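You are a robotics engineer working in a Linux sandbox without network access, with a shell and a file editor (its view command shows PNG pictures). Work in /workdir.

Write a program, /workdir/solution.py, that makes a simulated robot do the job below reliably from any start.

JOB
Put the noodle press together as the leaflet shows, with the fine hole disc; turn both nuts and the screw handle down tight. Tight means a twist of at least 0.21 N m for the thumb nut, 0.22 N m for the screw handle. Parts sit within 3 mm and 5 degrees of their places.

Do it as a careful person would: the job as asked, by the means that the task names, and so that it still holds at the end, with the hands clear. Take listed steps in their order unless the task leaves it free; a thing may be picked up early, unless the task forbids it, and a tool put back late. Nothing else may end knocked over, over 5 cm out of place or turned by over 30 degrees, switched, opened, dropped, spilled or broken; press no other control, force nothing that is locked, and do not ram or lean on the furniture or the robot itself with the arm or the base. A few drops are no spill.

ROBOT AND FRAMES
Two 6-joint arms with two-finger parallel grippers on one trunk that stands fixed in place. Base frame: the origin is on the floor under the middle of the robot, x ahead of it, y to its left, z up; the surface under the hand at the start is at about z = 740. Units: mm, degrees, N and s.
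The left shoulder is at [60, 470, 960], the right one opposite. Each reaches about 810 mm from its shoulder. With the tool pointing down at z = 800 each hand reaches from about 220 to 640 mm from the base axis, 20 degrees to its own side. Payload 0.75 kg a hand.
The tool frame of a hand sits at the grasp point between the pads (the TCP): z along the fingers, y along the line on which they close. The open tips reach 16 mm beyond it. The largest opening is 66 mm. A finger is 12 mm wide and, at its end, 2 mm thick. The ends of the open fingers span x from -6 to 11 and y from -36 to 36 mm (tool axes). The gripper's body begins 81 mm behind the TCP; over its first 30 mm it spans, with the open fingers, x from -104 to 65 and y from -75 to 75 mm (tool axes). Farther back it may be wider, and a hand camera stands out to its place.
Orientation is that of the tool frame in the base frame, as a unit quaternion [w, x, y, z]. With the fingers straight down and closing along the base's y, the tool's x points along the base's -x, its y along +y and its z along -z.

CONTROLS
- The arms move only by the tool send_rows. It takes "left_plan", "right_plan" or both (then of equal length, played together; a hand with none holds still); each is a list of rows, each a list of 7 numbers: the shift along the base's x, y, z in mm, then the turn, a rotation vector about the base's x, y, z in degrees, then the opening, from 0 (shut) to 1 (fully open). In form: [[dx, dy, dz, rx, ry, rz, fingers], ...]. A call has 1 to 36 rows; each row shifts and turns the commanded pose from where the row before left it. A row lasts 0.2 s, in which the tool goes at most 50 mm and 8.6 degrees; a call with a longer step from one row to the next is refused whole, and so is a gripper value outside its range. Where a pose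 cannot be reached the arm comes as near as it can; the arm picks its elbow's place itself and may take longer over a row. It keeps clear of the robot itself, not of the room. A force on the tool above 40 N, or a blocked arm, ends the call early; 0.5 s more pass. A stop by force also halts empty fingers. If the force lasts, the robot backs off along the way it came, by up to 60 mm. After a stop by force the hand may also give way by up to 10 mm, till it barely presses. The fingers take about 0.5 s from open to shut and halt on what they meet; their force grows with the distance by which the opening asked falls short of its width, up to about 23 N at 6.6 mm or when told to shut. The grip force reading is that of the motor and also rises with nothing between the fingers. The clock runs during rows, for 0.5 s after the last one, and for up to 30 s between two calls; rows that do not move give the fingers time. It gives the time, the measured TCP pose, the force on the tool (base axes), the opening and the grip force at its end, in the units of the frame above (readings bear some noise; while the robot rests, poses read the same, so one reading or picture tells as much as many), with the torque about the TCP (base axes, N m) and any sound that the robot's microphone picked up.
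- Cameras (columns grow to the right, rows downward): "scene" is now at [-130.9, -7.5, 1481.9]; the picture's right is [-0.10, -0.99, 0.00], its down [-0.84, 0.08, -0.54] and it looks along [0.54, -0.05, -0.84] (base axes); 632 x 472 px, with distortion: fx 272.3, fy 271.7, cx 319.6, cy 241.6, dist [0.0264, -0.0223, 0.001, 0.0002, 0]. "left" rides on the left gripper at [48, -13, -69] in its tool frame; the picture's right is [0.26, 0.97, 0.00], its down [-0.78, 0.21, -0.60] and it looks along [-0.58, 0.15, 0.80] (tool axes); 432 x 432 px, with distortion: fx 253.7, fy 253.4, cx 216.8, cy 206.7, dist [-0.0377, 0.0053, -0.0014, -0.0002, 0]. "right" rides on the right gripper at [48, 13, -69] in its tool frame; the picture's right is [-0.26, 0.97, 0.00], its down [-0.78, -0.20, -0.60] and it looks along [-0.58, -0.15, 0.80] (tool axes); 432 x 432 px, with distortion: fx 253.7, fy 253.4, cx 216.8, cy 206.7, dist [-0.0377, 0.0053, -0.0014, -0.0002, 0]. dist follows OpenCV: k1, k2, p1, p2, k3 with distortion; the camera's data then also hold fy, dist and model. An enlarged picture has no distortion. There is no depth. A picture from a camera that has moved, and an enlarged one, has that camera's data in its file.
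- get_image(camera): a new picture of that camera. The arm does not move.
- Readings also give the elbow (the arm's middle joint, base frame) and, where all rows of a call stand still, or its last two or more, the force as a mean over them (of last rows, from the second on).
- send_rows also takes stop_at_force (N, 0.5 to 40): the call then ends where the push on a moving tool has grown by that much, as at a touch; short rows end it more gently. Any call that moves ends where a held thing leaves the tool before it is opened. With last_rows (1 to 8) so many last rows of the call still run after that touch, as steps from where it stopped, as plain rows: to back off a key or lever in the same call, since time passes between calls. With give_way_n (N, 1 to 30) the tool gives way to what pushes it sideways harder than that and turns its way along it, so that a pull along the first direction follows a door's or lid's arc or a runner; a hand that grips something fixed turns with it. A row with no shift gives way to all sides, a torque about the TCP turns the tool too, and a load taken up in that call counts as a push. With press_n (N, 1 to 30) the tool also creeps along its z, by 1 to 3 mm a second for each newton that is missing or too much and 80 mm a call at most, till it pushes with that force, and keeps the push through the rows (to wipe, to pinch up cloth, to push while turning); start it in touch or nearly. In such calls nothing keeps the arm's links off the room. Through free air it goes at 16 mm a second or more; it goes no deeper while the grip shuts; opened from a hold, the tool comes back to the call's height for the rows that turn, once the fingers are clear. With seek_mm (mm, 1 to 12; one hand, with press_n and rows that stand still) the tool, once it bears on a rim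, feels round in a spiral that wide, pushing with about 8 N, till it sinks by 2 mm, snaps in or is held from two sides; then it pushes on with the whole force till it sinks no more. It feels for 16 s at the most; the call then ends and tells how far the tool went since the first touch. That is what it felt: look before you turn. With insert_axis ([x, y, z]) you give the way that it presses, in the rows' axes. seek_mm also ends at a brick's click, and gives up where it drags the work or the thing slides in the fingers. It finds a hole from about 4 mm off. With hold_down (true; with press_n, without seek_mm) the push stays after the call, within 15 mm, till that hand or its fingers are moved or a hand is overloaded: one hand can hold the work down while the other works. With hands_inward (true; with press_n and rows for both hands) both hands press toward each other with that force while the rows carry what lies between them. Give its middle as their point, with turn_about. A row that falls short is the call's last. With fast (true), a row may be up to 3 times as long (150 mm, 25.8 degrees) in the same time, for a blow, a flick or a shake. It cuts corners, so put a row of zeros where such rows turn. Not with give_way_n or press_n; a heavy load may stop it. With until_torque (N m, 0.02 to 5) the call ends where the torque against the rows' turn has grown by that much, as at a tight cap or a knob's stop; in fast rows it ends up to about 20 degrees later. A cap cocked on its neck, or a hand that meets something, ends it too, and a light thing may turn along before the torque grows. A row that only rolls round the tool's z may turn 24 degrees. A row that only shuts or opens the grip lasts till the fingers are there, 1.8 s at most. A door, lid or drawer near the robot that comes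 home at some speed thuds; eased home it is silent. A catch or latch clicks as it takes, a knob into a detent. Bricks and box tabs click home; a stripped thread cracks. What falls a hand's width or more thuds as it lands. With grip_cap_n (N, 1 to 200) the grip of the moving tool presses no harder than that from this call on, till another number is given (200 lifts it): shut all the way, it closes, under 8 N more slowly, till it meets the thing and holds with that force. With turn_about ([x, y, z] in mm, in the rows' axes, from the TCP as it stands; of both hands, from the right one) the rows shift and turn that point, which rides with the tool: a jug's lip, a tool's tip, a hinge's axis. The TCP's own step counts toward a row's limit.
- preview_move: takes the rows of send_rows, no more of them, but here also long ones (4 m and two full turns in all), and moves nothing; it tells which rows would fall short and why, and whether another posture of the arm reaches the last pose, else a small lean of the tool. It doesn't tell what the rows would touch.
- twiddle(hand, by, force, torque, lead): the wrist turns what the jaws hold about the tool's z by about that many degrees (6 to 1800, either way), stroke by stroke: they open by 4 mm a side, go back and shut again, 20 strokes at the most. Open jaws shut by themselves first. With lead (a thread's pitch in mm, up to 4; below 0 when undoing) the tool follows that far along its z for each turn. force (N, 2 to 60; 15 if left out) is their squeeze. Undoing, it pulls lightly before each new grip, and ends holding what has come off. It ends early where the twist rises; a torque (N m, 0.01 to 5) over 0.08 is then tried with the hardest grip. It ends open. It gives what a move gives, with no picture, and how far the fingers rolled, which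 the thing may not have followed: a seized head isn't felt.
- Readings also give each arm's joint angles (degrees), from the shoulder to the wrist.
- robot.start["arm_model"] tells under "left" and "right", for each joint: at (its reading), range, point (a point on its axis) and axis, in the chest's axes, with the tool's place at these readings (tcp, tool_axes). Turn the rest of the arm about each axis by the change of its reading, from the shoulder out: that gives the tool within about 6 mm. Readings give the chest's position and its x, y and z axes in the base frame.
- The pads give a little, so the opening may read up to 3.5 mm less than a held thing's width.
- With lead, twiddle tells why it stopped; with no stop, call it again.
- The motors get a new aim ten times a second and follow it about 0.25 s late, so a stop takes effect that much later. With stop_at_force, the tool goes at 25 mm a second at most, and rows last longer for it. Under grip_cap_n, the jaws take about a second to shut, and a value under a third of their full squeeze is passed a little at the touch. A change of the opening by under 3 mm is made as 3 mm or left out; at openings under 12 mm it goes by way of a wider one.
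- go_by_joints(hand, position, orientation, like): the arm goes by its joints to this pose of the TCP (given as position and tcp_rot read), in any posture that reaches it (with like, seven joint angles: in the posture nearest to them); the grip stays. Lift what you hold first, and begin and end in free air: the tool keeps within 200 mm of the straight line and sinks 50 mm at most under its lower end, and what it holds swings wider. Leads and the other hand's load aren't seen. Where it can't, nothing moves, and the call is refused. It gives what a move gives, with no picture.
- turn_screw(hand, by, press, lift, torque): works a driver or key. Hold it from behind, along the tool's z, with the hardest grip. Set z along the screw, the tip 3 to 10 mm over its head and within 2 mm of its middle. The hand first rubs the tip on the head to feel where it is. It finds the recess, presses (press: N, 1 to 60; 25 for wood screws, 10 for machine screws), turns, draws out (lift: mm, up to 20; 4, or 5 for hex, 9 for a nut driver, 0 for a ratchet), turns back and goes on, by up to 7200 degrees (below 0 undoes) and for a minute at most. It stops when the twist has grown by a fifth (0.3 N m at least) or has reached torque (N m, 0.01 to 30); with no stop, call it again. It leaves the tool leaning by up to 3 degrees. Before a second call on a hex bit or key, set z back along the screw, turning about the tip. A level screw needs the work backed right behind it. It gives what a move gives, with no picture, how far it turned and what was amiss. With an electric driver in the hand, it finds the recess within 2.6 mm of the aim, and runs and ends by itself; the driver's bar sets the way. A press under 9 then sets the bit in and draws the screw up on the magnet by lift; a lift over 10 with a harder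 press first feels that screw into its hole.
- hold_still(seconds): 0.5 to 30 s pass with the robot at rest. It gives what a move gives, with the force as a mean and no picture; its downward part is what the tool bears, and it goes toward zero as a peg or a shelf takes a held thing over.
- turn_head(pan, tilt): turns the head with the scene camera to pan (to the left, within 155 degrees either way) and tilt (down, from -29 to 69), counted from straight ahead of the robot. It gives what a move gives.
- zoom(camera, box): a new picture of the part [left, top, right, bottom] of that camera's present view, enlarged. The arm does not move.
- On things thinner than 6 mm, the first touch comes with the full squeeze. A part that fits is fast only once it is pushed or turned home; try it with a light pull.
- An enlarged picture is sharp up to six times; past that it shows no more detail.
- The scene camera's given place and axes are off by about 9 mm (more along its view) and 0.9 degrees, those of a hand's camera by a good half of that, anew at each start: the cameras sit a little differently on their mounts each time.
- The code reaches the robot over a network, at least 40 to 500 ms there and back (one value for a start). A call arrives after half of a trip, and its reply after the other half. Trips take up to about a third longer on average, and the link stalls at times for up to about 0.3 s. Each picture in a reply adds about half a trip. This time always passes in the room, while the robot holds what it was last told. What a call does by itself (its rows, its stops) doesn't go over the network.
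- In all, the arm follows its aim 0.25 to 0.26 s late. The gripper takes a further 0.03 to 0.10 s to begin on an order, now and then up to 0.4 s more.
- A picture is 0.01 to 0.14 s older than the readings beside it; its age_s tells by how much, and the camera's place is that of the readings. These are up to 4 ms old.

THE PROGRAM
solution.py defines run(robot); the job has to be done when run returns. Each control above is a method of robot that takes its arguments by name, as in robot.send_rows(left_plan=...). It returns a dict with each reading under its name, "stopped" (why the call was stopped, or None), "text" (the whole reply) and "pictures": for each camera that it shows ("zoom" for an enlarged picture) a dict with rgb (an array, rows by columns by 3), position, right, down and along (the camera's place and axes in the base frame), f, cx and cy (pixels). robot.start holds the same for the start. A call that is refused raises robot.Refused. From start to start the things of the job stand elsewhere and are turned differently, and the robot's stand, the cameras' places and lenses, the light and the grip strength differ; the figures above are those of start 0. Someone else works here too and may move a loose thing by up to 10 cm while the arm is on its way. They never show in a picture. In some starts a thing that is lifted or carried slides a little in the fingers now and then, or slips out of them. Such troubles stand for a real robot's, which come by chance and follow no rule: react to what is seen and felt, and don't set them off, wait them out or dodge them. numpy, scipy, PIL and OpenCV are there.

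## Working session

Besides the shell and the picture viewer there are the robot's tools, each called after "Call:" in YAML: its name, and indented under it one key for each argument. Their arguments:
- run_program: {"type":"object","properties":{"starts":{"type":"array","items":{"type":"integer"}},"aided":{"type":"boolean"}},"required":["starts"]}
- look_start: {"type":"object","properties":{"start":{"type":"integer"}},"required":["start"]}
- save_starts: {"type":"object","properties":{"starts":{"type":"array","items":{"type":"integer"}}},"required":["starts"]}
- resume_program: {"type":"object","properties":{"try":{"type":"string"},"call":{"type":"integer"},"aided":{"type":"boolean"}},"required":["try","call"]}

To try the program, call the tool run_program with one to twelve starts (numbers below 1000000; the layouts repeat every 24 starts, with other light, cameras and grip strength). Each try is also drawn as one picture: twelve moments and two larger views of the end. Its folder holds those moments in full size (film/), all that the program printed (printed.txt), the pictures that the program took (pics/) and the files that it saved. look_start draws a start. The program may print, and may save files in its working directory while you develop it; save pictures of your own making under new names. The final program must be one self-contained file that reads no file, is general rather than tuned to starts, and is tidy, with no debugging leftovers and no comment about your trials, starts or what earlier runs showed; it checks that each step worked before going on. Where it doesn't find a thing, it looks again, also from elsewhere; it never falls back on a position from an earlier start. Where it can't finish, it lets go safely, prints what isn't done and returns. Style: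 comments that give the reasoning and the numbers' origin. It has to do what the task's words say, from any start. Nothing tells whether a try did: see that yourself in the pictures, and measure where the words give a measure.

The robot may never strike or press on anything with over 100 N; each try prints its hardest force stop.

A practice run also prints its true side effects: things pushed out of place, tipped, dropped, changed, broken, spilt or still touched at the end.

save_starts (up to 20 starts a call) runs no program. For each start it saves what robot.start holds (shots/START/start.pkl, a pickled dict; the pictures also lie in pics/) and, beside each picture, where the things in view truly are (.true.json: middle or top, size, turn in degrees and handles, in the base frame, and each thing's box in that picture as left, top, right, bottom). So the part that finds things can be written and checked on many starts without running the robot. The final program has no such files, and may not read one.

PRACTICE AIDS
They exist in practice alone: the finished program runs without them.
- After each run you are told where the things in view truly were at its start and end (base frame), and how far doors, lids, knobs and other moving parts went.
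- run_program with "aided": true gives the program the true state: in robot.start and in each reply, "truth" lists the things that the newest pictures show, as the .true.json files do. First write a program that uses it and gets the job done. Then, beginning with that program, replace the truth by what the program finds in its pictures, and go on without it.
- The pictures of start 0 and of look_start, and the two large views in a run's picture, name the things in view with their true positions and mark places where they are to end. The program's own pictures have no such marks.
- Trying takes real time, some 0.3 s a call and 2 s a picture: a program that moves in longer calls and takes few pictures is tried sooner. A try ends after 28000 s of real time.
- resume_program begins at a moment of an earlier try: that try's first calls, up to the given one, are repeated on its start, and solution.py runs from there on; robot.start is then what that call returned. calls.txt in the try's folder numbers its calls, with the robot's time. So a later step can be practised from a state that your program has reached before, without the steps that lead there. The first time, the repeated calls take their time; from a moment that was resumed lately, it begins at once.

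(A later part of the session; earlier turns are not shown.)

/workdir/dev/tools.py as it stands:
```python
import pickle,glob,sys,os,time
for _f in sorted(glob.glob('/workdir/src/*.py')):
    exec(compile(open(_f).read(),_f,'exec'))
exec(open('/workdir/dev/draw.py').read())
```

```bash
cd /workdir && cat src/87_handle.py
```

```text
# ---------------------------------------------------------------- taking and putting

def check_way_up(rig, arm, thing):
    """From afar, a nut or the bar looks much the same either way up; from near, one of the two fits better."""
    view = rig.picture(arm.camera, thing)
    doubt = rig.belief.expect(thing, arm.camera)[1] + np.diag(np.square([2, 2, 2, 3, 3, 2]))
    starts = [thing.place] + [thing.place @ turned_about(pose(), z * UP, (180, 0, 0))
                              for z in (thing.shape.middle[2], thing.kind.bulk[0, 2])]
    same, *overs = (locate(view, thing.shape, start, doubt, rig.blockers(view, thing)) for start in starts)
    over = max(overs, key=lambda fit: fit.merit)
    if over.merit > max(same.merit, 0.5):
        thing.put(None, over.place, [2, 2, 1, 2, 2, 2])
        raise Trouble(f"the {thing.name} lies the other way up")


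def approach(rig, arm, thing, grip):
    """Brings the open fingers round a thing, looking again as they come nearer."""
    def over(height):
        tool = thing.place @ grip.hold
        return shifted(tool, height * way_out(tool, grip.backward))

    rig.travel(arm, arm.reach(over(60)))
    if thing.moved and thing.parent is None and thing.kind in FROM_BELOW:
        check_way_up(rig, arm, thing)
    rig.confirm(arm.camera, thing)
    arm.glide(over(30), 12)
    rig.confirm(arm.camera, thing)
    for _ in range(3):
        arm.settle(over(16), -10 * way_out(arm.place, grip.backward))
        rig.confirm(arm.camera, thing)
        if norm(gap(arm.place, over(16))[:2]) < 1:
            break
    arm.glide(over(0), 5)


def holds(arm, width):
    """The pads give, so the opening reads up to 3.5 mm less than the width that they hold."""
    return max(width - 4.5, 0.4) < arm.reading("opening") < width + 2


def look_at_load(rig, arm):
    """Finds how the thing lies in the fingers. It may have slid along the pads, or swung between them."""
    thing = arm.load
    if not holds(arm, arm.held.width):
        rig.forget(thing)
        raise Trouble(f"the {thing.name} is no longer in the fingers")
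    for doubt in (1, 4):
        thing.loosen([doubt, 0.2, doubt, doubt, 2 * doubt, doubt / 2], arm.place)
        if rig.look(arm.camera, thing):
            return
    view, pads = arm.camera.shoot(), apply(arm.place, (2, 0, 9))
    doubt, blockers = np.diag(np.square([4, 4, 4, 5, 5, 5])), rig.blockers(view, thing)
    starts = [turned_about(thing.place, pads, angle * arm.place[:3, 1]) for angle in range(-90, 91, 10)]
    starts += [shifted(thing.place, -slid * UP) for slid in (8, 16, 24)]
    fits = [locate(view, thing.shape, start, doubt, blockers) for start in starts]
    # A pose in which little of the thing shows fits too easily.
    best = max(fits, key=lambda fit: fit.merit * (fit.count > 0.4 * max(other.count for other in fits)))
    if best.merit < 0.5:
        raise Trouble(f"the {thing.name} is not as it should be in the fingers")
    thing.put(arm, best.place, [3, 1, 3, 2, 4, 2], arm.place)
    rig.observe(view, thing, start=best.place)


def as_planned(arm, hold):
    """Whether the held thing lies within 4 mm and 8 degrees of this hold."""
    return norm(gap(arm.load.place @ hold, arm.place) * (1, 1, 1, 0.5, 0.5, 0.5)) < 4


def grasp(rig, arm, thing, grip):
    arm.grip(grip.opening)
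    approach(rig, arm, thing, grip)
    if thing.kind is DISC and hole_count(arm.camera.shoot(thing.outline), thing) < FEW_HOLES:
        raise WrongDisc("that is not the fine hole disc")
    if lowest_tip(arm.place, grip.opening) < TABLE + 1:
        arm.push(shifted(arm.place, -2.5 * UP))
    arm.grip(0)
    if not holds(arm, grip.width):
        raise Trouble(f"the fingers missed the {thing.name}")
    # Closing draws the thing to the middle between the fingers.
    thing.put(arm, thing.place, [1, 1.5, 1, 2, 2, 1], arm.place)
    arm.load, arm.held, thing.raised, thing.refuted = thing, grip, 0.0, []
    arm.relax()


def pick(rig, arm, thing, grip):
    if arm.load is thing:
        return
    rig.park(rig.other(arm))
    grasp(rig, arm, thing, grip)
    # Under a load the stretched arm sags by up to 2 cm; each move makes up for what the last one lacked.
    lifted = shifted(arm.place, (HOVER if grip.backward else 25) * UP)
    for _ in range(3):
        arm.glide(lifted, 6)
        if gap(arm.place, lifted)[2] < (4 if grip.backward else 8):
            break
    look_at_load(rig, arm)


def turn_over(rig, thing):
    """Takes a thing that lies upside down, and passes it to the other hand, which so has it the right way up."""
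    takes = sorted(Planner(rig, thing, choice=FROM_BELOW[thing.kind]).options(rig.arms), key=rating)
    arm, grip = next(((arm, grip) for _, arm, grip in takes if meeting(rig, thing, arm, grip.hold)[2]), (None, None))
    if grip:
        pick(rig, arm, thing, grip)
        _, tool, grip = meeting(rig, thing, arm, arm.hold.hold)
    if not grip:
        raise Trouble(f"the {thing.name} cannot be turned over")
    rig.travel(arm, arm.reach(tool))
    look_at_load(rig, arm)
    arm.rest()
    grasp(rig, rig.other(arm), thing, grip)
    arm.load = None
    arm.grip(released(arm.held))
    arm.glide(shifted(arm.place, 50 * way_out(arm.place, True)), 6)
    look_at_load(rig, rig.other(arm))
    rig.park(arm)


def let_go(arm, parent, place, sigma):
    """Opens the fingers; the thing is then taken to lie at that place."""
    arm.relax()
    arm.load.put(parent, place, sigma)
    arm.load = None
    arm.grip(released(arm.held))


def misfit(thing, seat):
    """How far a thing is from its seat: sideways, in height, and in tilt."""
    off = inv(seat.place) @ thing.place
    return norm(off[:2, 3]), off[2, 3], tilt_of(off)


def seated(thing, seat):
    aside, height, tilt = misfit(thing, seat)
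    # The tilt of a flat thing is seen only to some degrees, but one that is cocked also stands high.
    return thing.parent is seat.parent and aside < 3 and -5 < height < 3 and tilt < 7


def inspect(rig, arm, thing, doubt, views=1):
    """Finds how a thing sits on the frame, in so many pictures from farther off and from different sides."""
    frame, seen = thing.root, 0
    for arm, rolls in itertools.product((arm, rig.other(arm)), ((-30, 0, 30), (-150, -120, 120, 150), (-90, -60, 60, 90))):
        if seen == views:
            break
        rig.park(rig.other(arm))
        q = rig.vantage(arm, thing.outline, 230, rolls, but=thing)
        if q is not None:
            rig.travel(arm, q)
            arm.grip(WIDEST)
            rig.confirm(arm.camera, frame)
            thing.loosen(np.multiply(doubt, not seen))
            seen += thing in rig.look(arm.camera, frame, thing, points=thing.outline)
    if not seen:
        rig.forget(thing)
        raise Trouble(f"the {thing.name} is not where it was put")


def lay_down(rig, arm, seat):
    """Puts the held thing on the table."""
    thing = arm.load
    rig.travel(arm, arm.reach(seat.way(inv(thing.local))[0]))
    look_at_load(rig, arm)
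    _, hover, down = seat.way(inv(thing.local))
    arm.glide(hover, 8)
    for depth in (4, 9):
        if arm.push(shifted(down, -depth * UP))[2] < -2.5:
            break
    if misfit(thing, seat)[1] > 8:
        raise Trouble(f"something lies where the {thing.name} was to go")
    let_go(arm, None, shifted(seat.place, gap(seat.place, thing.place)[:3] * (1, 1, 0)), flat(3, 3))
    arm.glide(shifted(arm.place, 30 * way_out(arm.place)), 8)
    rig.confirm(arm.camera, thing)


def set_down(rig, arm):
    """Lowers what the hand holds, however that hangs, on the freest spot within reach, till it touches."""
    thing, obstacles = arm.load, rig.obstacles(arm)
    # It may fall over, so the spots are well inside the table's edge and the scene camera's view.
    spots = grid(np.arange(rig.near + 110, 580, 35), np.arange(-420, 421, 35), [TABLE + 10])
    for spot in sorted(spots, key=lambda spot: -obstacles.room(np.array([[*spot, 0]]), table=False, enough=130)):
        for roll in (0, 90, -90):
            tool = upright(*spot, bearing(spot - arm.link.shoulder) + roll) @ aimed((0, 0, 0), 0)
            height = min(apply(tool @ thing.local, thing.kind.balls[:, :3])[:, 2].min(), lowest_tip(tool, WIDEST))
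            way = [shifted(tool, (TABLE + by - height) * UP) for by in (70, *range(20, -21, -5))]
            if arm.strain([way[0], way[4]], obstacles, load=thing.kind) < 3:
                rig.travel(arm, arm.reach(way[0]))
                for tool in way[1:]:
                    if arm.push(tool, 5)[2] < -5:
                        break
                let_go(arm, None, thing.place, flat(10, 10))
                arm.glide(way[0], 8)
                rig.forget(thing)
                return
    raise Trouble(f"there is no room to put the {thing.name} down")


def bring(rig, arm, seat):
    """Carries the held thing to just over the rim of its seat."""
    def way():
        return seat.way(inv(arm.load.local))

    hold = inv(arm.load.local)
    rig.travel(arm, arm.reach(way()[0]))
    look_at_load(rig, arm)
    if not as_planned(arm, hold) and np.isinf(Planner(rig, arm.load).strain(arm, arm.hold, seat)):
        raise Trouble(f"the {arm.load.name} has slid in the fingers")
    for k in range(1, len(way()) - 1):
        rig.confirm(arm.camera, seat.parent.root)
        arm.glide(way()[k], 10)
    rig.confirm(arm.camera, seat.parent.root)


def line_up(rig, arm, seat, within):
    """Brings the held thing to rest over the rim, true to a picture that shows it together with its seat."""
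    def hover():
        return seat.way(inv(thing.local))[-2]

    thing = arm.load
    # What counts is the part of it that meets the rim: for the bar, that is its two ends.
    rim = [(-STUD, 0, 0), (STUD, 0, 0)] if thing.kind is BAR else [(0, 0, 0)]
    for _ in range(5):
        arm.settle(hover(), within=min(within, 0.7))
        thing.loosen([0.3, 0.1, 0.3, 0.2, 0.5, 0.2], arm.place)
        points = np.r_[thing.outline, thing.outline - (HOVER + 12) * UP, [seat.place[:3, 3]]]
        seen = rig.look(arm.camera, seat.parent, thing, points=points)
        if thing not in seen:
            look_at_load(rig, arm)
        if seat.parent not in seen:  # a nut hides all of the frame that is near it
            rig.confirm(arm.camera, seat.parent.root)
        off = apply(thing.place, rim) - apply(hover() @ thing.local, rim)
        if np.linalg.norm(off[:, :2], axis=1).max() < within:
            break


def lower(rig, arm, seat, within):
    """Lowers the held thing into its seat. Where it is caught on the rim, it is lifted and lined up again,
    from the third time on a little to each side in turn."""
    def height():
        return (arm.place - seat.way(inv(arm.load.local))[-1])[2, 3]

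    beyond = 4 if seat.plumb else 0 if seat.drop else 2
    for aside in (0, 0, *ring_of(1.5 * within, 0, 5)[[0, 2, 4, 1, 3]]):
        line_up(rig, arm, seat._replace(local=shifted(seat.local, aside)), within)
        start, depth = arm.place, height()
        # The joints are soft, about 0.6 N a millimetre, so a few millimetres beyond a touch press but lightly.
        for down in [down for down in (HOVER + 7, HOVER + 12) if down < depth] + [depth + beyond]:
            short = arm.push(shifted(start, -down * UP))
            if short[2] < -9:
                break
        if height() < 4.5:
            return
        arm.push(start)
    raise Trouble(f"the {arm.load.name} does not go in")


def insert(rig, arm, seat, within):
    """Lowers the held thing, which is over the rim of its seat, lets go and sees how it sits."""
    thing = arm.load
    lower(rig, arm, seat, within)
    if seat.plumb:
        # A nut or the screw stays on the start of its thread, with the fingers round it.
        let_go(arm, seat.parent, thing.place, [1.5, 1.5, 2, 3, 3, 0.5])
    elif seat.sideways:
        let_go(arm, seat.parent, seat.place, flat(2, 0.5))
        arm.glide(shifted(arm.place, 45 * way_out(arm.place, True)), 5)
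    else:
        let_go(arm, seat.parent, seat.place, [1.5, 1.5, 2, 3, 3, 0.5])
        arm.glide(shifted(arm.place, 25 * way_out(arm.place)), 6)
        rig.confirm(arm.camera, thing.root)
        if not (rig.look(arm.camera, thing) and seated(thing, seat)):
            inspect(rig, arm, thing, [2, 2, 3, 4, 4, 1])


def centre(rig, arm, dish, seat, within, allowed):
    """Nothing guides the dish to the middle of the base, and it may shift as the fingers open. So it is measured
    from two sides, and taken again till it lies within allowed, which grows with each try."""
    for allowed in (*np.linspace(allowed, 2.4, 4), np.inf):
        inspect(rig, arm, dish, flat(2.5), views=2)
        options = list(Planner(rig, dish).options(rig.arms)) if allowed < misfit(dish, seat)[0] < 20 else []
        if not options:
            return
        _, arm, grip = min(options, key=rating)
        pick(rig, arm, dish, grip)
        insert(rig, arm, seat.turned(DISH, yaw_of(dish.place) - yaw_of(seat.place)), within)


def pull(rig, frame, haul, stretch):
    """Pinches the post and pulls the frame along one stretch, leg by leg, or till the post creeps in the fingers."""
    def post(place):
        return apply(place, (haul.post, 0, PINCH))

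    def before(distance):
        return shifted(hold, post(frame.place) - post(stretch[0]) + distance * way_off(hold))

    def check(good, mishap):
        # The fingers are wedges: the deeper the post of 14 mm lies between them, the less their opening reads.
        if not (good and 6 < arm.reading("opening") < 16):
            raise Trouble(mishap)

    arm, hold = haul.arm, pinch(rig, haul, frame, stretch)[1]
    if hold is None:
        raise Trouble("the fingers do not get at the frame's post")
    arm.grip(36)
    rig.travel(arm, arm.reach(before(55)))
    rig.confirm(arm.camera, frame)
    arm.settle(before(28), -10 * way_off(hold), within=1.5)
    rig.confirm(arm.camera, frame)
    arm.glide(before(0), 5)
    try:
        arm.grip(0)
        check(True, "the fingers missed the post")
        start, lag = shifted(arm.place, -post(frame.place)), np.zeros(3)
        for place in [*stretch[2:-1:2], *stretch[-1:] * 4]:
            was = arm.place
            # The frame takes up to 25 N, under which the soft arm trails its command by up to 10 cm.
            # Each leg allows for the last one's lag.
            lag = arm.push(shifted(start, post(place) + lag), 5) * (1, 1, 0)
            frame.local = towed(frame.place, haul.post, gap(was, arm.place)[:3] * (1, 1, 0))
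            frame.loosen([3, 3, 1, 1, 1, 3])
            rig.confirm(arm.camera, frame)
            check(tilt_of(frame.place) < 6 and norm(lag) < 125, "the frame does not follow")
            crept = (apply(arm.place, (2, 0, TIP - BITE)) - post(frame.place)) @ way_off(hold)
            if not -14 < crept < 7 or norm(post(frame.place) - post(stretch[-1])) < 6:
                break
    finally:
        arm.relax()
        arm.grip(36)
        arm.glide(shifted(arm.place, 45 * way_off(hold)), 8)
        frame.put(None, FRAME.lying(*frame.place[:2, 3], yaw_of(frame.place)), flat(4, 3))
    rig.confirm(arm.camera, frame)


def drag(rig, frame, haul):
    """Takes the frame along a haul's path, with a new hold on its post for each stretch."""
    post = (haul.post, 0, PINCH)
    track = np.array([apply(place, post) for place in haul.path])
    rig.park(rig.other(haul.arm))
    for _ in range(10):
        path = [frame.place]
        for point in track[cdist(track, [apply(frame.place, post)]).argmin() + 1:]:
            path.append(towed(path[-1], haul.post, (point - apply(path[-1], post)) * (1, 1, 0)))
        if len(path) < 2 + workable(haul.arm, frame.place, 8):
            return
        pull(rig, frame, haul, stretches(path)[0])
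    raise Trouble("the frame does not follow")
```

```bash
cd /workdir && cat src/90_job.py; cat dev/wayup.py
```

```text
# ---------------------------------------------------------------- the job

class Job:
    def __init__(self, robot):
        self.rig = Rig(robot)
        new = functools.partial(Thing, self.rig.belief)
        self.leaflet, self.frame, self.block = new(LEAFLET), new(FRAME), new(BLOCK)
        self.dish, self.barrel, self.piston, self.bar, self.screw = map(new, (DISH, BARREL, PISTON, BAR, SCREW))
        self.discs = [new(DISC, raised=STAND_TOP), new(DISC, raised=STAND_TOP)]
        self.nuts = [new(NUT, "first nut"), new(NUT, "second nut")]
        # Large things are searched for first: a small one may fit a part of a large one.
        self.loose = [self.frame, self.bar, self.dish, self.screw, self.barrel, self.block, self.piston,
                      *self.discs, *self.nuts]
        self.done = []

    def pending(self):
        """The parts still to go on, in the leaflet's order, each with its seat and how closely it is lined up
        (a third of its play)."""
        frame = self.frame
        steps = [(self.dish, Seat(frame, pose((0, 0, BASE_TOP)), lift=50, drop=0.5, sideways=92), 0.8),
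                 (self.discs[0], Seat(frame, pose((0, 0, LEDGE)), 15, 60, drop=17), 0.8),
                 (self.barrel, Seat(frame, pose((0, 0, LEDGE + 3)), 12, 50), 1.0),
                 (self.piston, Seat(self.barrel, pose(), 60, 25), 0.6),
                 (self.bar, Seat(frame, pose((0, 0, BAR_SEAT)), 30, 20), 0.7),
                 # The nuts and the screw slide on freely; only their last 7 and 10 mm are turned.
                 (self.nuts[0], Seat(frame, pose((-STUD, 0, NUT_SEAT)), 16, 12, drop=7, plumb=True), 0.6),
                 (self.nuts[1], Seat(frame, pose((STUD, 0, NUT_SEAT)), 16, 12, drop=7, plumb=True), 0.6),
                 (self.screw, Seat(frame, pose((0, 0, BOSS_TOP - 57)), 57, 10, drop=10, plumb=True), 0.8)]
        return [step for step in steps if step[0] not in self.done]

    # ---- looking

    def overview(self):
        return self.rig.head.panorama(np.r_[grid(*ZONE.T, (TABLE, TABLE + 100)), [[850, 0, TABLE + 290]]])

    def wake(self):
        """Finds the things, and how the arms and cameras truly stand to them."""
        rig = self.rig
        for arm in rig.arms:
            arm.follow(arm.eased([arm.goal, PARK]))
        view = self.overview()
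        rig.discover(view, [self.leaflet], np.array([[560, -350], [900, 350]]))
        rig.discover(view, self.loose)
        rig.near = near_edge(view)
        self.discs.sort(key=lambda disc: -hole_count(view, disc) if disc in rig.things else -FEW_HOLES)
        for arm in rig.arms:
            with contextlib.suppress(Trouble):  # every later picture adds to the calibration, too
                self.calibrate(arm)
        for disc in [disc for disc in self.discs if disc in rig.things]:
            stand = Thing(rig.belief, STAND)
            stand.put(None, STAND.lying(*disc.place[:2, 3]), flat(2))
            rig.things.append(stand)

    def calibrate(self, arm):
        """Ties the hand's camera to its fingers, and both to the table, by pictures from several poses."""
        rig = self.rig
        rig.park(rig.other(arm))
        rig.travel(arm, np.array([-35 * np.sign(arm.link.shoulder[1]), -10, 100, 0, 90, 0]))
        for opening in (10, 33, WIDEST):
            arm.grip(opening)
            rig.observe(View(arm.camera.enlarge((40, 90), (382, 432)), arm.camera), arm)
        for rolls in ((-30, 0, 30), (-120, -90, 90, 120)) if self.frame in rig.things else ():
            q = rig.vantage(arm, apply(self.frame.place, [(0, 0, 80)]), 330, rolls, but=self.frame)
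            if q is not None:
                rig.travel(arm, q)
                view = arm.camera.shoot()
                for thing in sorted(rig.things, key=lambda thing: thing is not self.frame):
                    if arm.camera.sees(thing.outline)[1].mean() > 0.7:
                        rig.observe(view, thing)

    def survey(self):
        """Checks where everything stands, since someone may have moved it, and searches for what is missing."""
        def in_doubt(thing):
            if thing not in rig.things:
                return True
            thing.loosen(flat(0.7, 0.5))
            whole = len(Trace(view, thing.shape, thing.place, whole=True))
            return not rig.observe(view, thing) and rig.shown(view, thing) > 0.6 * whole

        rig = self.rig
        for arm in rig.arms:
            rig.park(arm)
        view = self.overview()
        self.frame.refuted = []  # nothing else can be mistaken for it
        rig.discover(view, [thing for thing in self.loose if thing.parent is None and in_doubt(thing)])
        if self.frame not in rig.things:
            self.sweep(self.frame, 420)
        rig.ghosts = []

    def look_from_afar(self, points, distance):
        """A picture of these points from the nearer free hand that gets a sight of them; None if neither does."""
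        rig = self.rig
        for arm in sorted(rig.arms, key=lambda arm: norm(points[0] - arm.link.shoulder)):
            q = None if arm.load else rig.vantage(arm, points, distance)
            if q is not None:
                rig.park(rig.other(arm))
                rig.travel(arm, q)
                arm.grip(WIDEST)
                return arm.camera.shoot()
        return None

    def sweep(self, thing, distance=300):
        """Searches the table with the hands' cameras, beginning where the thing was last."""
        spots = [thing.middle * (1, 1, 0) + TABLE * UP, *grid((330, 480, 630), range(-450, 451, 180), [TABLE])]
        for spot in sorted(spots, key=lambda spot: norm(spot - thing.middle)):
            view = self.look_from_afar(spot + ring_of(40, 15), distance)
            if view:
                self.rig.discover(view, [thing])
            if thing in self.rig.things:
                return
        raise Trouble(f"the {thing.name} is not to be found")

    def seek(self, thing, seat):
        """Finds a part that the scene camera does not show on the table: it may have dropped into its seat."""
        rig, last = self.rig, thing.place
        place = shifted(seat.turned(thing.kind, yaw_of(last) - yaw_of(seat.place)).place, seat.drop * seat.plumb * UP)
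        view = self.look_from_afar(apply(place, thing.kind.balls[:, :3]), 230)
        if view and rig.observe(view, self.frame):
            thing.put(seat.parent, place, [3, 3, 4, 4, 4, 10])
            # The empty ring has edges much like those of a disc, but not its colour.
            empty = thing.kind is DISC and colour_share(view, colours(view), DISC, thing.place)[0] < 0.3
            if not empty and rig.observe(view, thing, least=0.55):
                rig.things.append(thing)
                return
            thing.put(None, last, np.zeros(6))
        self.sweep(thing)

    # ---- building

    def at_hand(self, thing):
        """Whether a part lies on the table, ready to be taken."""
        return thing in self.rig.things and thing.parent is None and not thing.upside_down

    def movable(self, but=None):
        return [thing for thing, _, _ in self.pending() if self.at_hand(thing) and thing.kind is not DISC and thing is not but]

    def shift(self, move):
        pick(self.rig, move.arm, move.thing, move.grip)
        lay_down(self.rig, move.arm, move.seat)

    def able(self):
        return [arm for arm in self.rig.arms if workable(arm, self.frame.place)]

    def nearest(self):
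        return min(self.able() or self.rig.arms, key=lambda arm: norm(self.frame.middle - arm.link.shoulder))

    def next_move(self, thing, seat):
        """The move that brings the thing to its seat or nearer to that; None if there is none."""
        arms = self.able() if seat.plumb else self.rig.arms
        return Planner(self.rig, thing).route(seat, arms) or make_room(self.rig, thing, seat, arms, self.movable(but=thing))

    def rehearse(self, haul=None):
        """Plans the rest of the job, after a haul if one is given, without moving. Gives the number of parts that
        would be left over and the cost of the moves up to there."""
        def suppose(move):
            move.thing.parent, move.thing.local = move.seat.parent, move.seat.local
            # Each time that a part is laid down is a risk, most of all for the thin disc.
            costs.append(move.cost + (0 if move.seat.parent else 8 if move.thing.kind is DISC else 2))

        rig, steps, costs = self.rig, self.pending(), [haul.cost if haul else 0]
        saved = [(thing, thing.parent, thing.local) for thing in rig.things]
        try:
            for thing in haul.in_way if haul else ():
                move = out_of_way(rig, self.frame, haul, thing)
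                if not move:
                    return len(steps), np.inf
                suppose(move)
            self.frame.local = haul.path[-1] if haul else self.frame.local
            for k, (thing, seat, _) in enumerate(steps):
                for _ in range(4):
                    move = self.at_hand(thing) and self.next_move(thing, seat)
                    if not move:
                        break
                    suppose(move)
                if self.at_hand(thing) or seat.plumb and not self.able():
                    return len(steps) - k, sum(costs)
            return 0, sum(costs)
        finally:
            for thing, parent, local in saved:
                thing.parent, thing.local = parent, local

    def haul(self):
        """Pulls the frame elsewhere, after clearing its way, if the job cannot be finished where it stands and gets
        farther there. Tells whether it did."""
        rig, best = self.rig, ((self.rehearse()[0], -np.inf), None)
        for arm in rig.arms if best[0][0] else ():
            whole = 0
            for haul in itertools.islice(choice_of_hauls(rig, arm, self.frame, self.movable()), 12):
                outcome = self.rehearse(haul)
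                best, whole = min(best, (outcome, haul), key=rating), whole + (outcome[0] == 0)
                if whole == 2:
                    break
        haul = best[1]
        if haul:
            for thing in haul.in_way:
                move = out_of_way(rig, self.frame, haul, thing)
                if not move:
                    raise Trouble(f"the {thing.name} is in the frame's way")
                self.shift(move)
            self.doubt_dish()
            drag(rig, self.frame, haul)
        return bool(haul)

    def doubt_dish(self):
        """The dish stands loose on the base, so it is measured again whenever that may have shaken it."""
        self.done = [thing for thing in self.done if thing is not self.dish]

    def carry(self, move, within):
        """Takes a part to its seat."""
        rig, thing, arm = self.rig, move.thing, move.arm
        pick(rig, arm, thing, move.grip)
        if thing is self.screw:
            fold(rig, arm, self.frame)
        if not as_planned(arm, move.grip.hold):
            move = Planner(rig, thing).direct(move.seat, [arm])
        if not move:
            raise Trouble(f"the {thing.name} does not get to its place as it lies in the fingers")
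        bring(rig, arm, move.seat)
        insert(rig, arm, move.seat, within)

    def fetch(self, thing, seat, within):
        """Makes one move toward getting the thing into its seat; gives the arm that has put it there, if one has."""
        held = thing.parent in self.rig.arms
        if thing.kind in FROM_BELOW and thing.upside_down:
            turn_over(self.rig, thing)
            return None
        # The frame is best pulled near while it is bare.
        if not held and not (self.done and self.able()) and self.haul():
            return None
        move = self.next_move(thing, seat)
        if move and move.seat.parent:
            self.carry(move, within)
            return move.arm
        if held and not (move and move.thing is thing):
            self.put_aside(thing.parent)
        elif move:
            self.shift(move)
        elif not self.haul():
            raise Trouble(f"neither hand gets the {thing.name} to its place")
        return None

    def advance(self, thing, seat, within):
        """Gets on with one step; tells whether the thing is now in its seat, and tight if it screws."""
        def entered():
            """Whether the thing is in its seat, or lacks only being turned down or centred."""
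            aside, _, tilt = misfit(thing, seat)
            nearly = seat.plumb and aside < 4 or seat.sideways and aside < 20 and tilt < 4
            return seated(thing, seat) or thing.parent is seat.parent and nearly

        rig = self.rig
        for arm in rig.arms:
            if arm.load not in (None, thing):
                self.put_aside(arm)
        if thing not in rig.things:
            self.seek(thing, seat)
        if thing.parent is seat.parent and not entered():
            inspect(rig, self.nearest(), thing, [2, 2, 3, 4, 4, 1], views=2)
        if not entered():
            arm = self.fetch(thing, seat, within)
            if arm is None:
                return False
            if not entered():
                raise Trouble(f"the {thing.name} does not sit right")
        elif seat.plumb and not self.able():
            if not self.haul():
                raise Trouble("the frame cannot be brought within reach")
            return False
        else:
            arm = self.nearest()
        if seat.plumb:
            screw_home(rig, arm, thing, seat)
        elif seat.sideways:
            # Half of what is allowed, or three quarters once other parts are in the way of the hand.
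            centre(rig, arm, thing, seat, within, 2.2 if self.done else 1.5)
        if not seated(thing, seat):
            raise Trouble(f"the {thing.name} is off its place")
        if thing is self.bar:  # it lies level on the posts, with 0.75 mm of play round the studs
            thing.put(seat.parent, seat.place, flat(0.4, 0.3))
        return True

    def build(self):
        """Works on the first step that is not done, till all are or one has gone wrong a dozen times."""
        mishaps = collections.Counter()
        for _ in range(70):
            if not self.pending():
                return
            thing, seat, within = self.pending()[0]
            try:
                self.recover(afresh=mishaps[thing] % 3 == 2)
                self.survey()
                if self.advance(thing, seat, within):
                    self.done.append(thing)
                    if thing is self.screw:
                        self.doubt_dish()
            except (Trouble, np.linalg.LinAlgError) as trouble:
                mishaps[thing] += 1
                if mishaps[thing] == 12:
                    raise Trouble(trouble) from trouble
                print(f"Trying again, as {trouble}.")
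                for arm in self.rig.arms:
                    arm.shunned = np.r_[arm.shunned, [arm.q]]
                if isinstance(trouble, WrongDisc):
                    self.discs.reverse()

    # ---- when something goes wrong

    def put_aside(self, arm):
        """Lays what a hand holds on a free spot, so that it can be taken afresh."""
        move = Planner(self.rig, arm.load).aside([arm], lambda place: 0)
        if move:
            with contextlib.suppress(Trouble):
                lay_down(self.rig, arm, move.seat)
        if arm.load:
            set_down(self.rig, arm)

    def recover(self, afresh):
        """After a mishap: opens the hands that hold nothing, and if asked, puts down what the others hold."""
        for arm in self.rig.arms:
            if arm.load and not holds(arm, arm.held.width):
                self.rig.forget(arm.load)
            if arm.load and afresh:
                self.put_aside(arm)
            elif not arm.load and arm.order == 0:
                arm.grip(min(arm.opening + 12, WIDEST))

    def leave(self):
        """Leaves the hands empty and clear."""
        for act in (lambda: self.recover(afresh=True), *(functools.partial(self.rig.park, arm) for arm in self.rig.arms)):
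            try:
                act()
            except Trouble as trouble:
                print(f"While clearing the hands: {trouble}.")


def run(robot):
    job = Job(robot)
    try:
        job.wake()
        job.build()
    except Trouble as trouble:
        print(f"Giving up, as {trouble}.")
    job.leave()
    undone = [thing.name for thing, _, _ in job.pending()]
    print("Not done: " + ", ".join(undone) if undone else "The press is put together, and the nuts and the screw are tight.")
exec(open('/workdir/dev/tools.py').read())
import re
np.set_printoptions(precision=1,suppress=True,linewidth=200)
K={k.name:k for k in list(globals().values()) if isinstance(k,Kind)}
class C: place=np.eye(4); arm=None
def test(d,n,kind):
    e=pickle.load(open('/workdir/runs/%s/ov/%04d.pkl'%(d,n),'rb')); C.place=e['place']
    sc=e['f']/apply(inv(e['place']),e['fit'][:3,3])[2]; k=min(1,4.5/sc)
    v=View(dict(rgb=cv2.resize(cv2.imdecode(e['jpg'],1),None,fx=k,fy=k,interpolation=cv2.INTER_AREA),f=e['f']*k,cx=(e['cx']+.5)*k-.5,cy=(e['cy']+.5)*k-.5),C)
    p=e['fit']; bl=[(K[k].shape,q) for k,q in e['things'] if norm(gap(p,q)[:3])>15]+[(jaws(o),q) for o,q in e['jaws']]
    doubt=np.diag(np.square([3,3,3,3,3,3])); m=apply(p,kind.shape.middle)
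    f=[locate(v,kind.shape,st,doubt,bl) for st in [p]+[p@turned_about(pose(),z*UP,(180,0,0)) for z in(kind.shape.middle[2],kind.bulk[0,2])]]; f=[f[0],max(f[1:],key=lambda x:x.merit)]
    print(d,n,kind.name,'same %.2f (%d) over %.2f (%d)  diff %.2f'%(f[0].merit,f[0].count,f[1].merit,f[1].count,f[1].merit-f[0].merit),'z',f[0].place[2,3].round(1),f[1].place[2,3].round(1),'tilt %.0f'%tilt_of(f[1].place))
for n in(901,903,907): test('038_start5',n,NUT)
for n in(426,428,434): test('034_start5',n,BAR)
for d in sorted(glob.glob('/workdir/runs/038_*')):
    L=open(d+'/log.txt').read().split('\n')
    for i,l in enumerate(L):
        m=re.search(r'PICK (first nut|second nut|bar) ',l)
        if m and 'sees '+m[1] in L[i+1] and ' ok ' in L[i+1] and i<600: test(os.path.basename(d),int(re.search(r'\[(\d+)',L[i+1])[1]),BAR if m[1]=='bar' else NUT)
```

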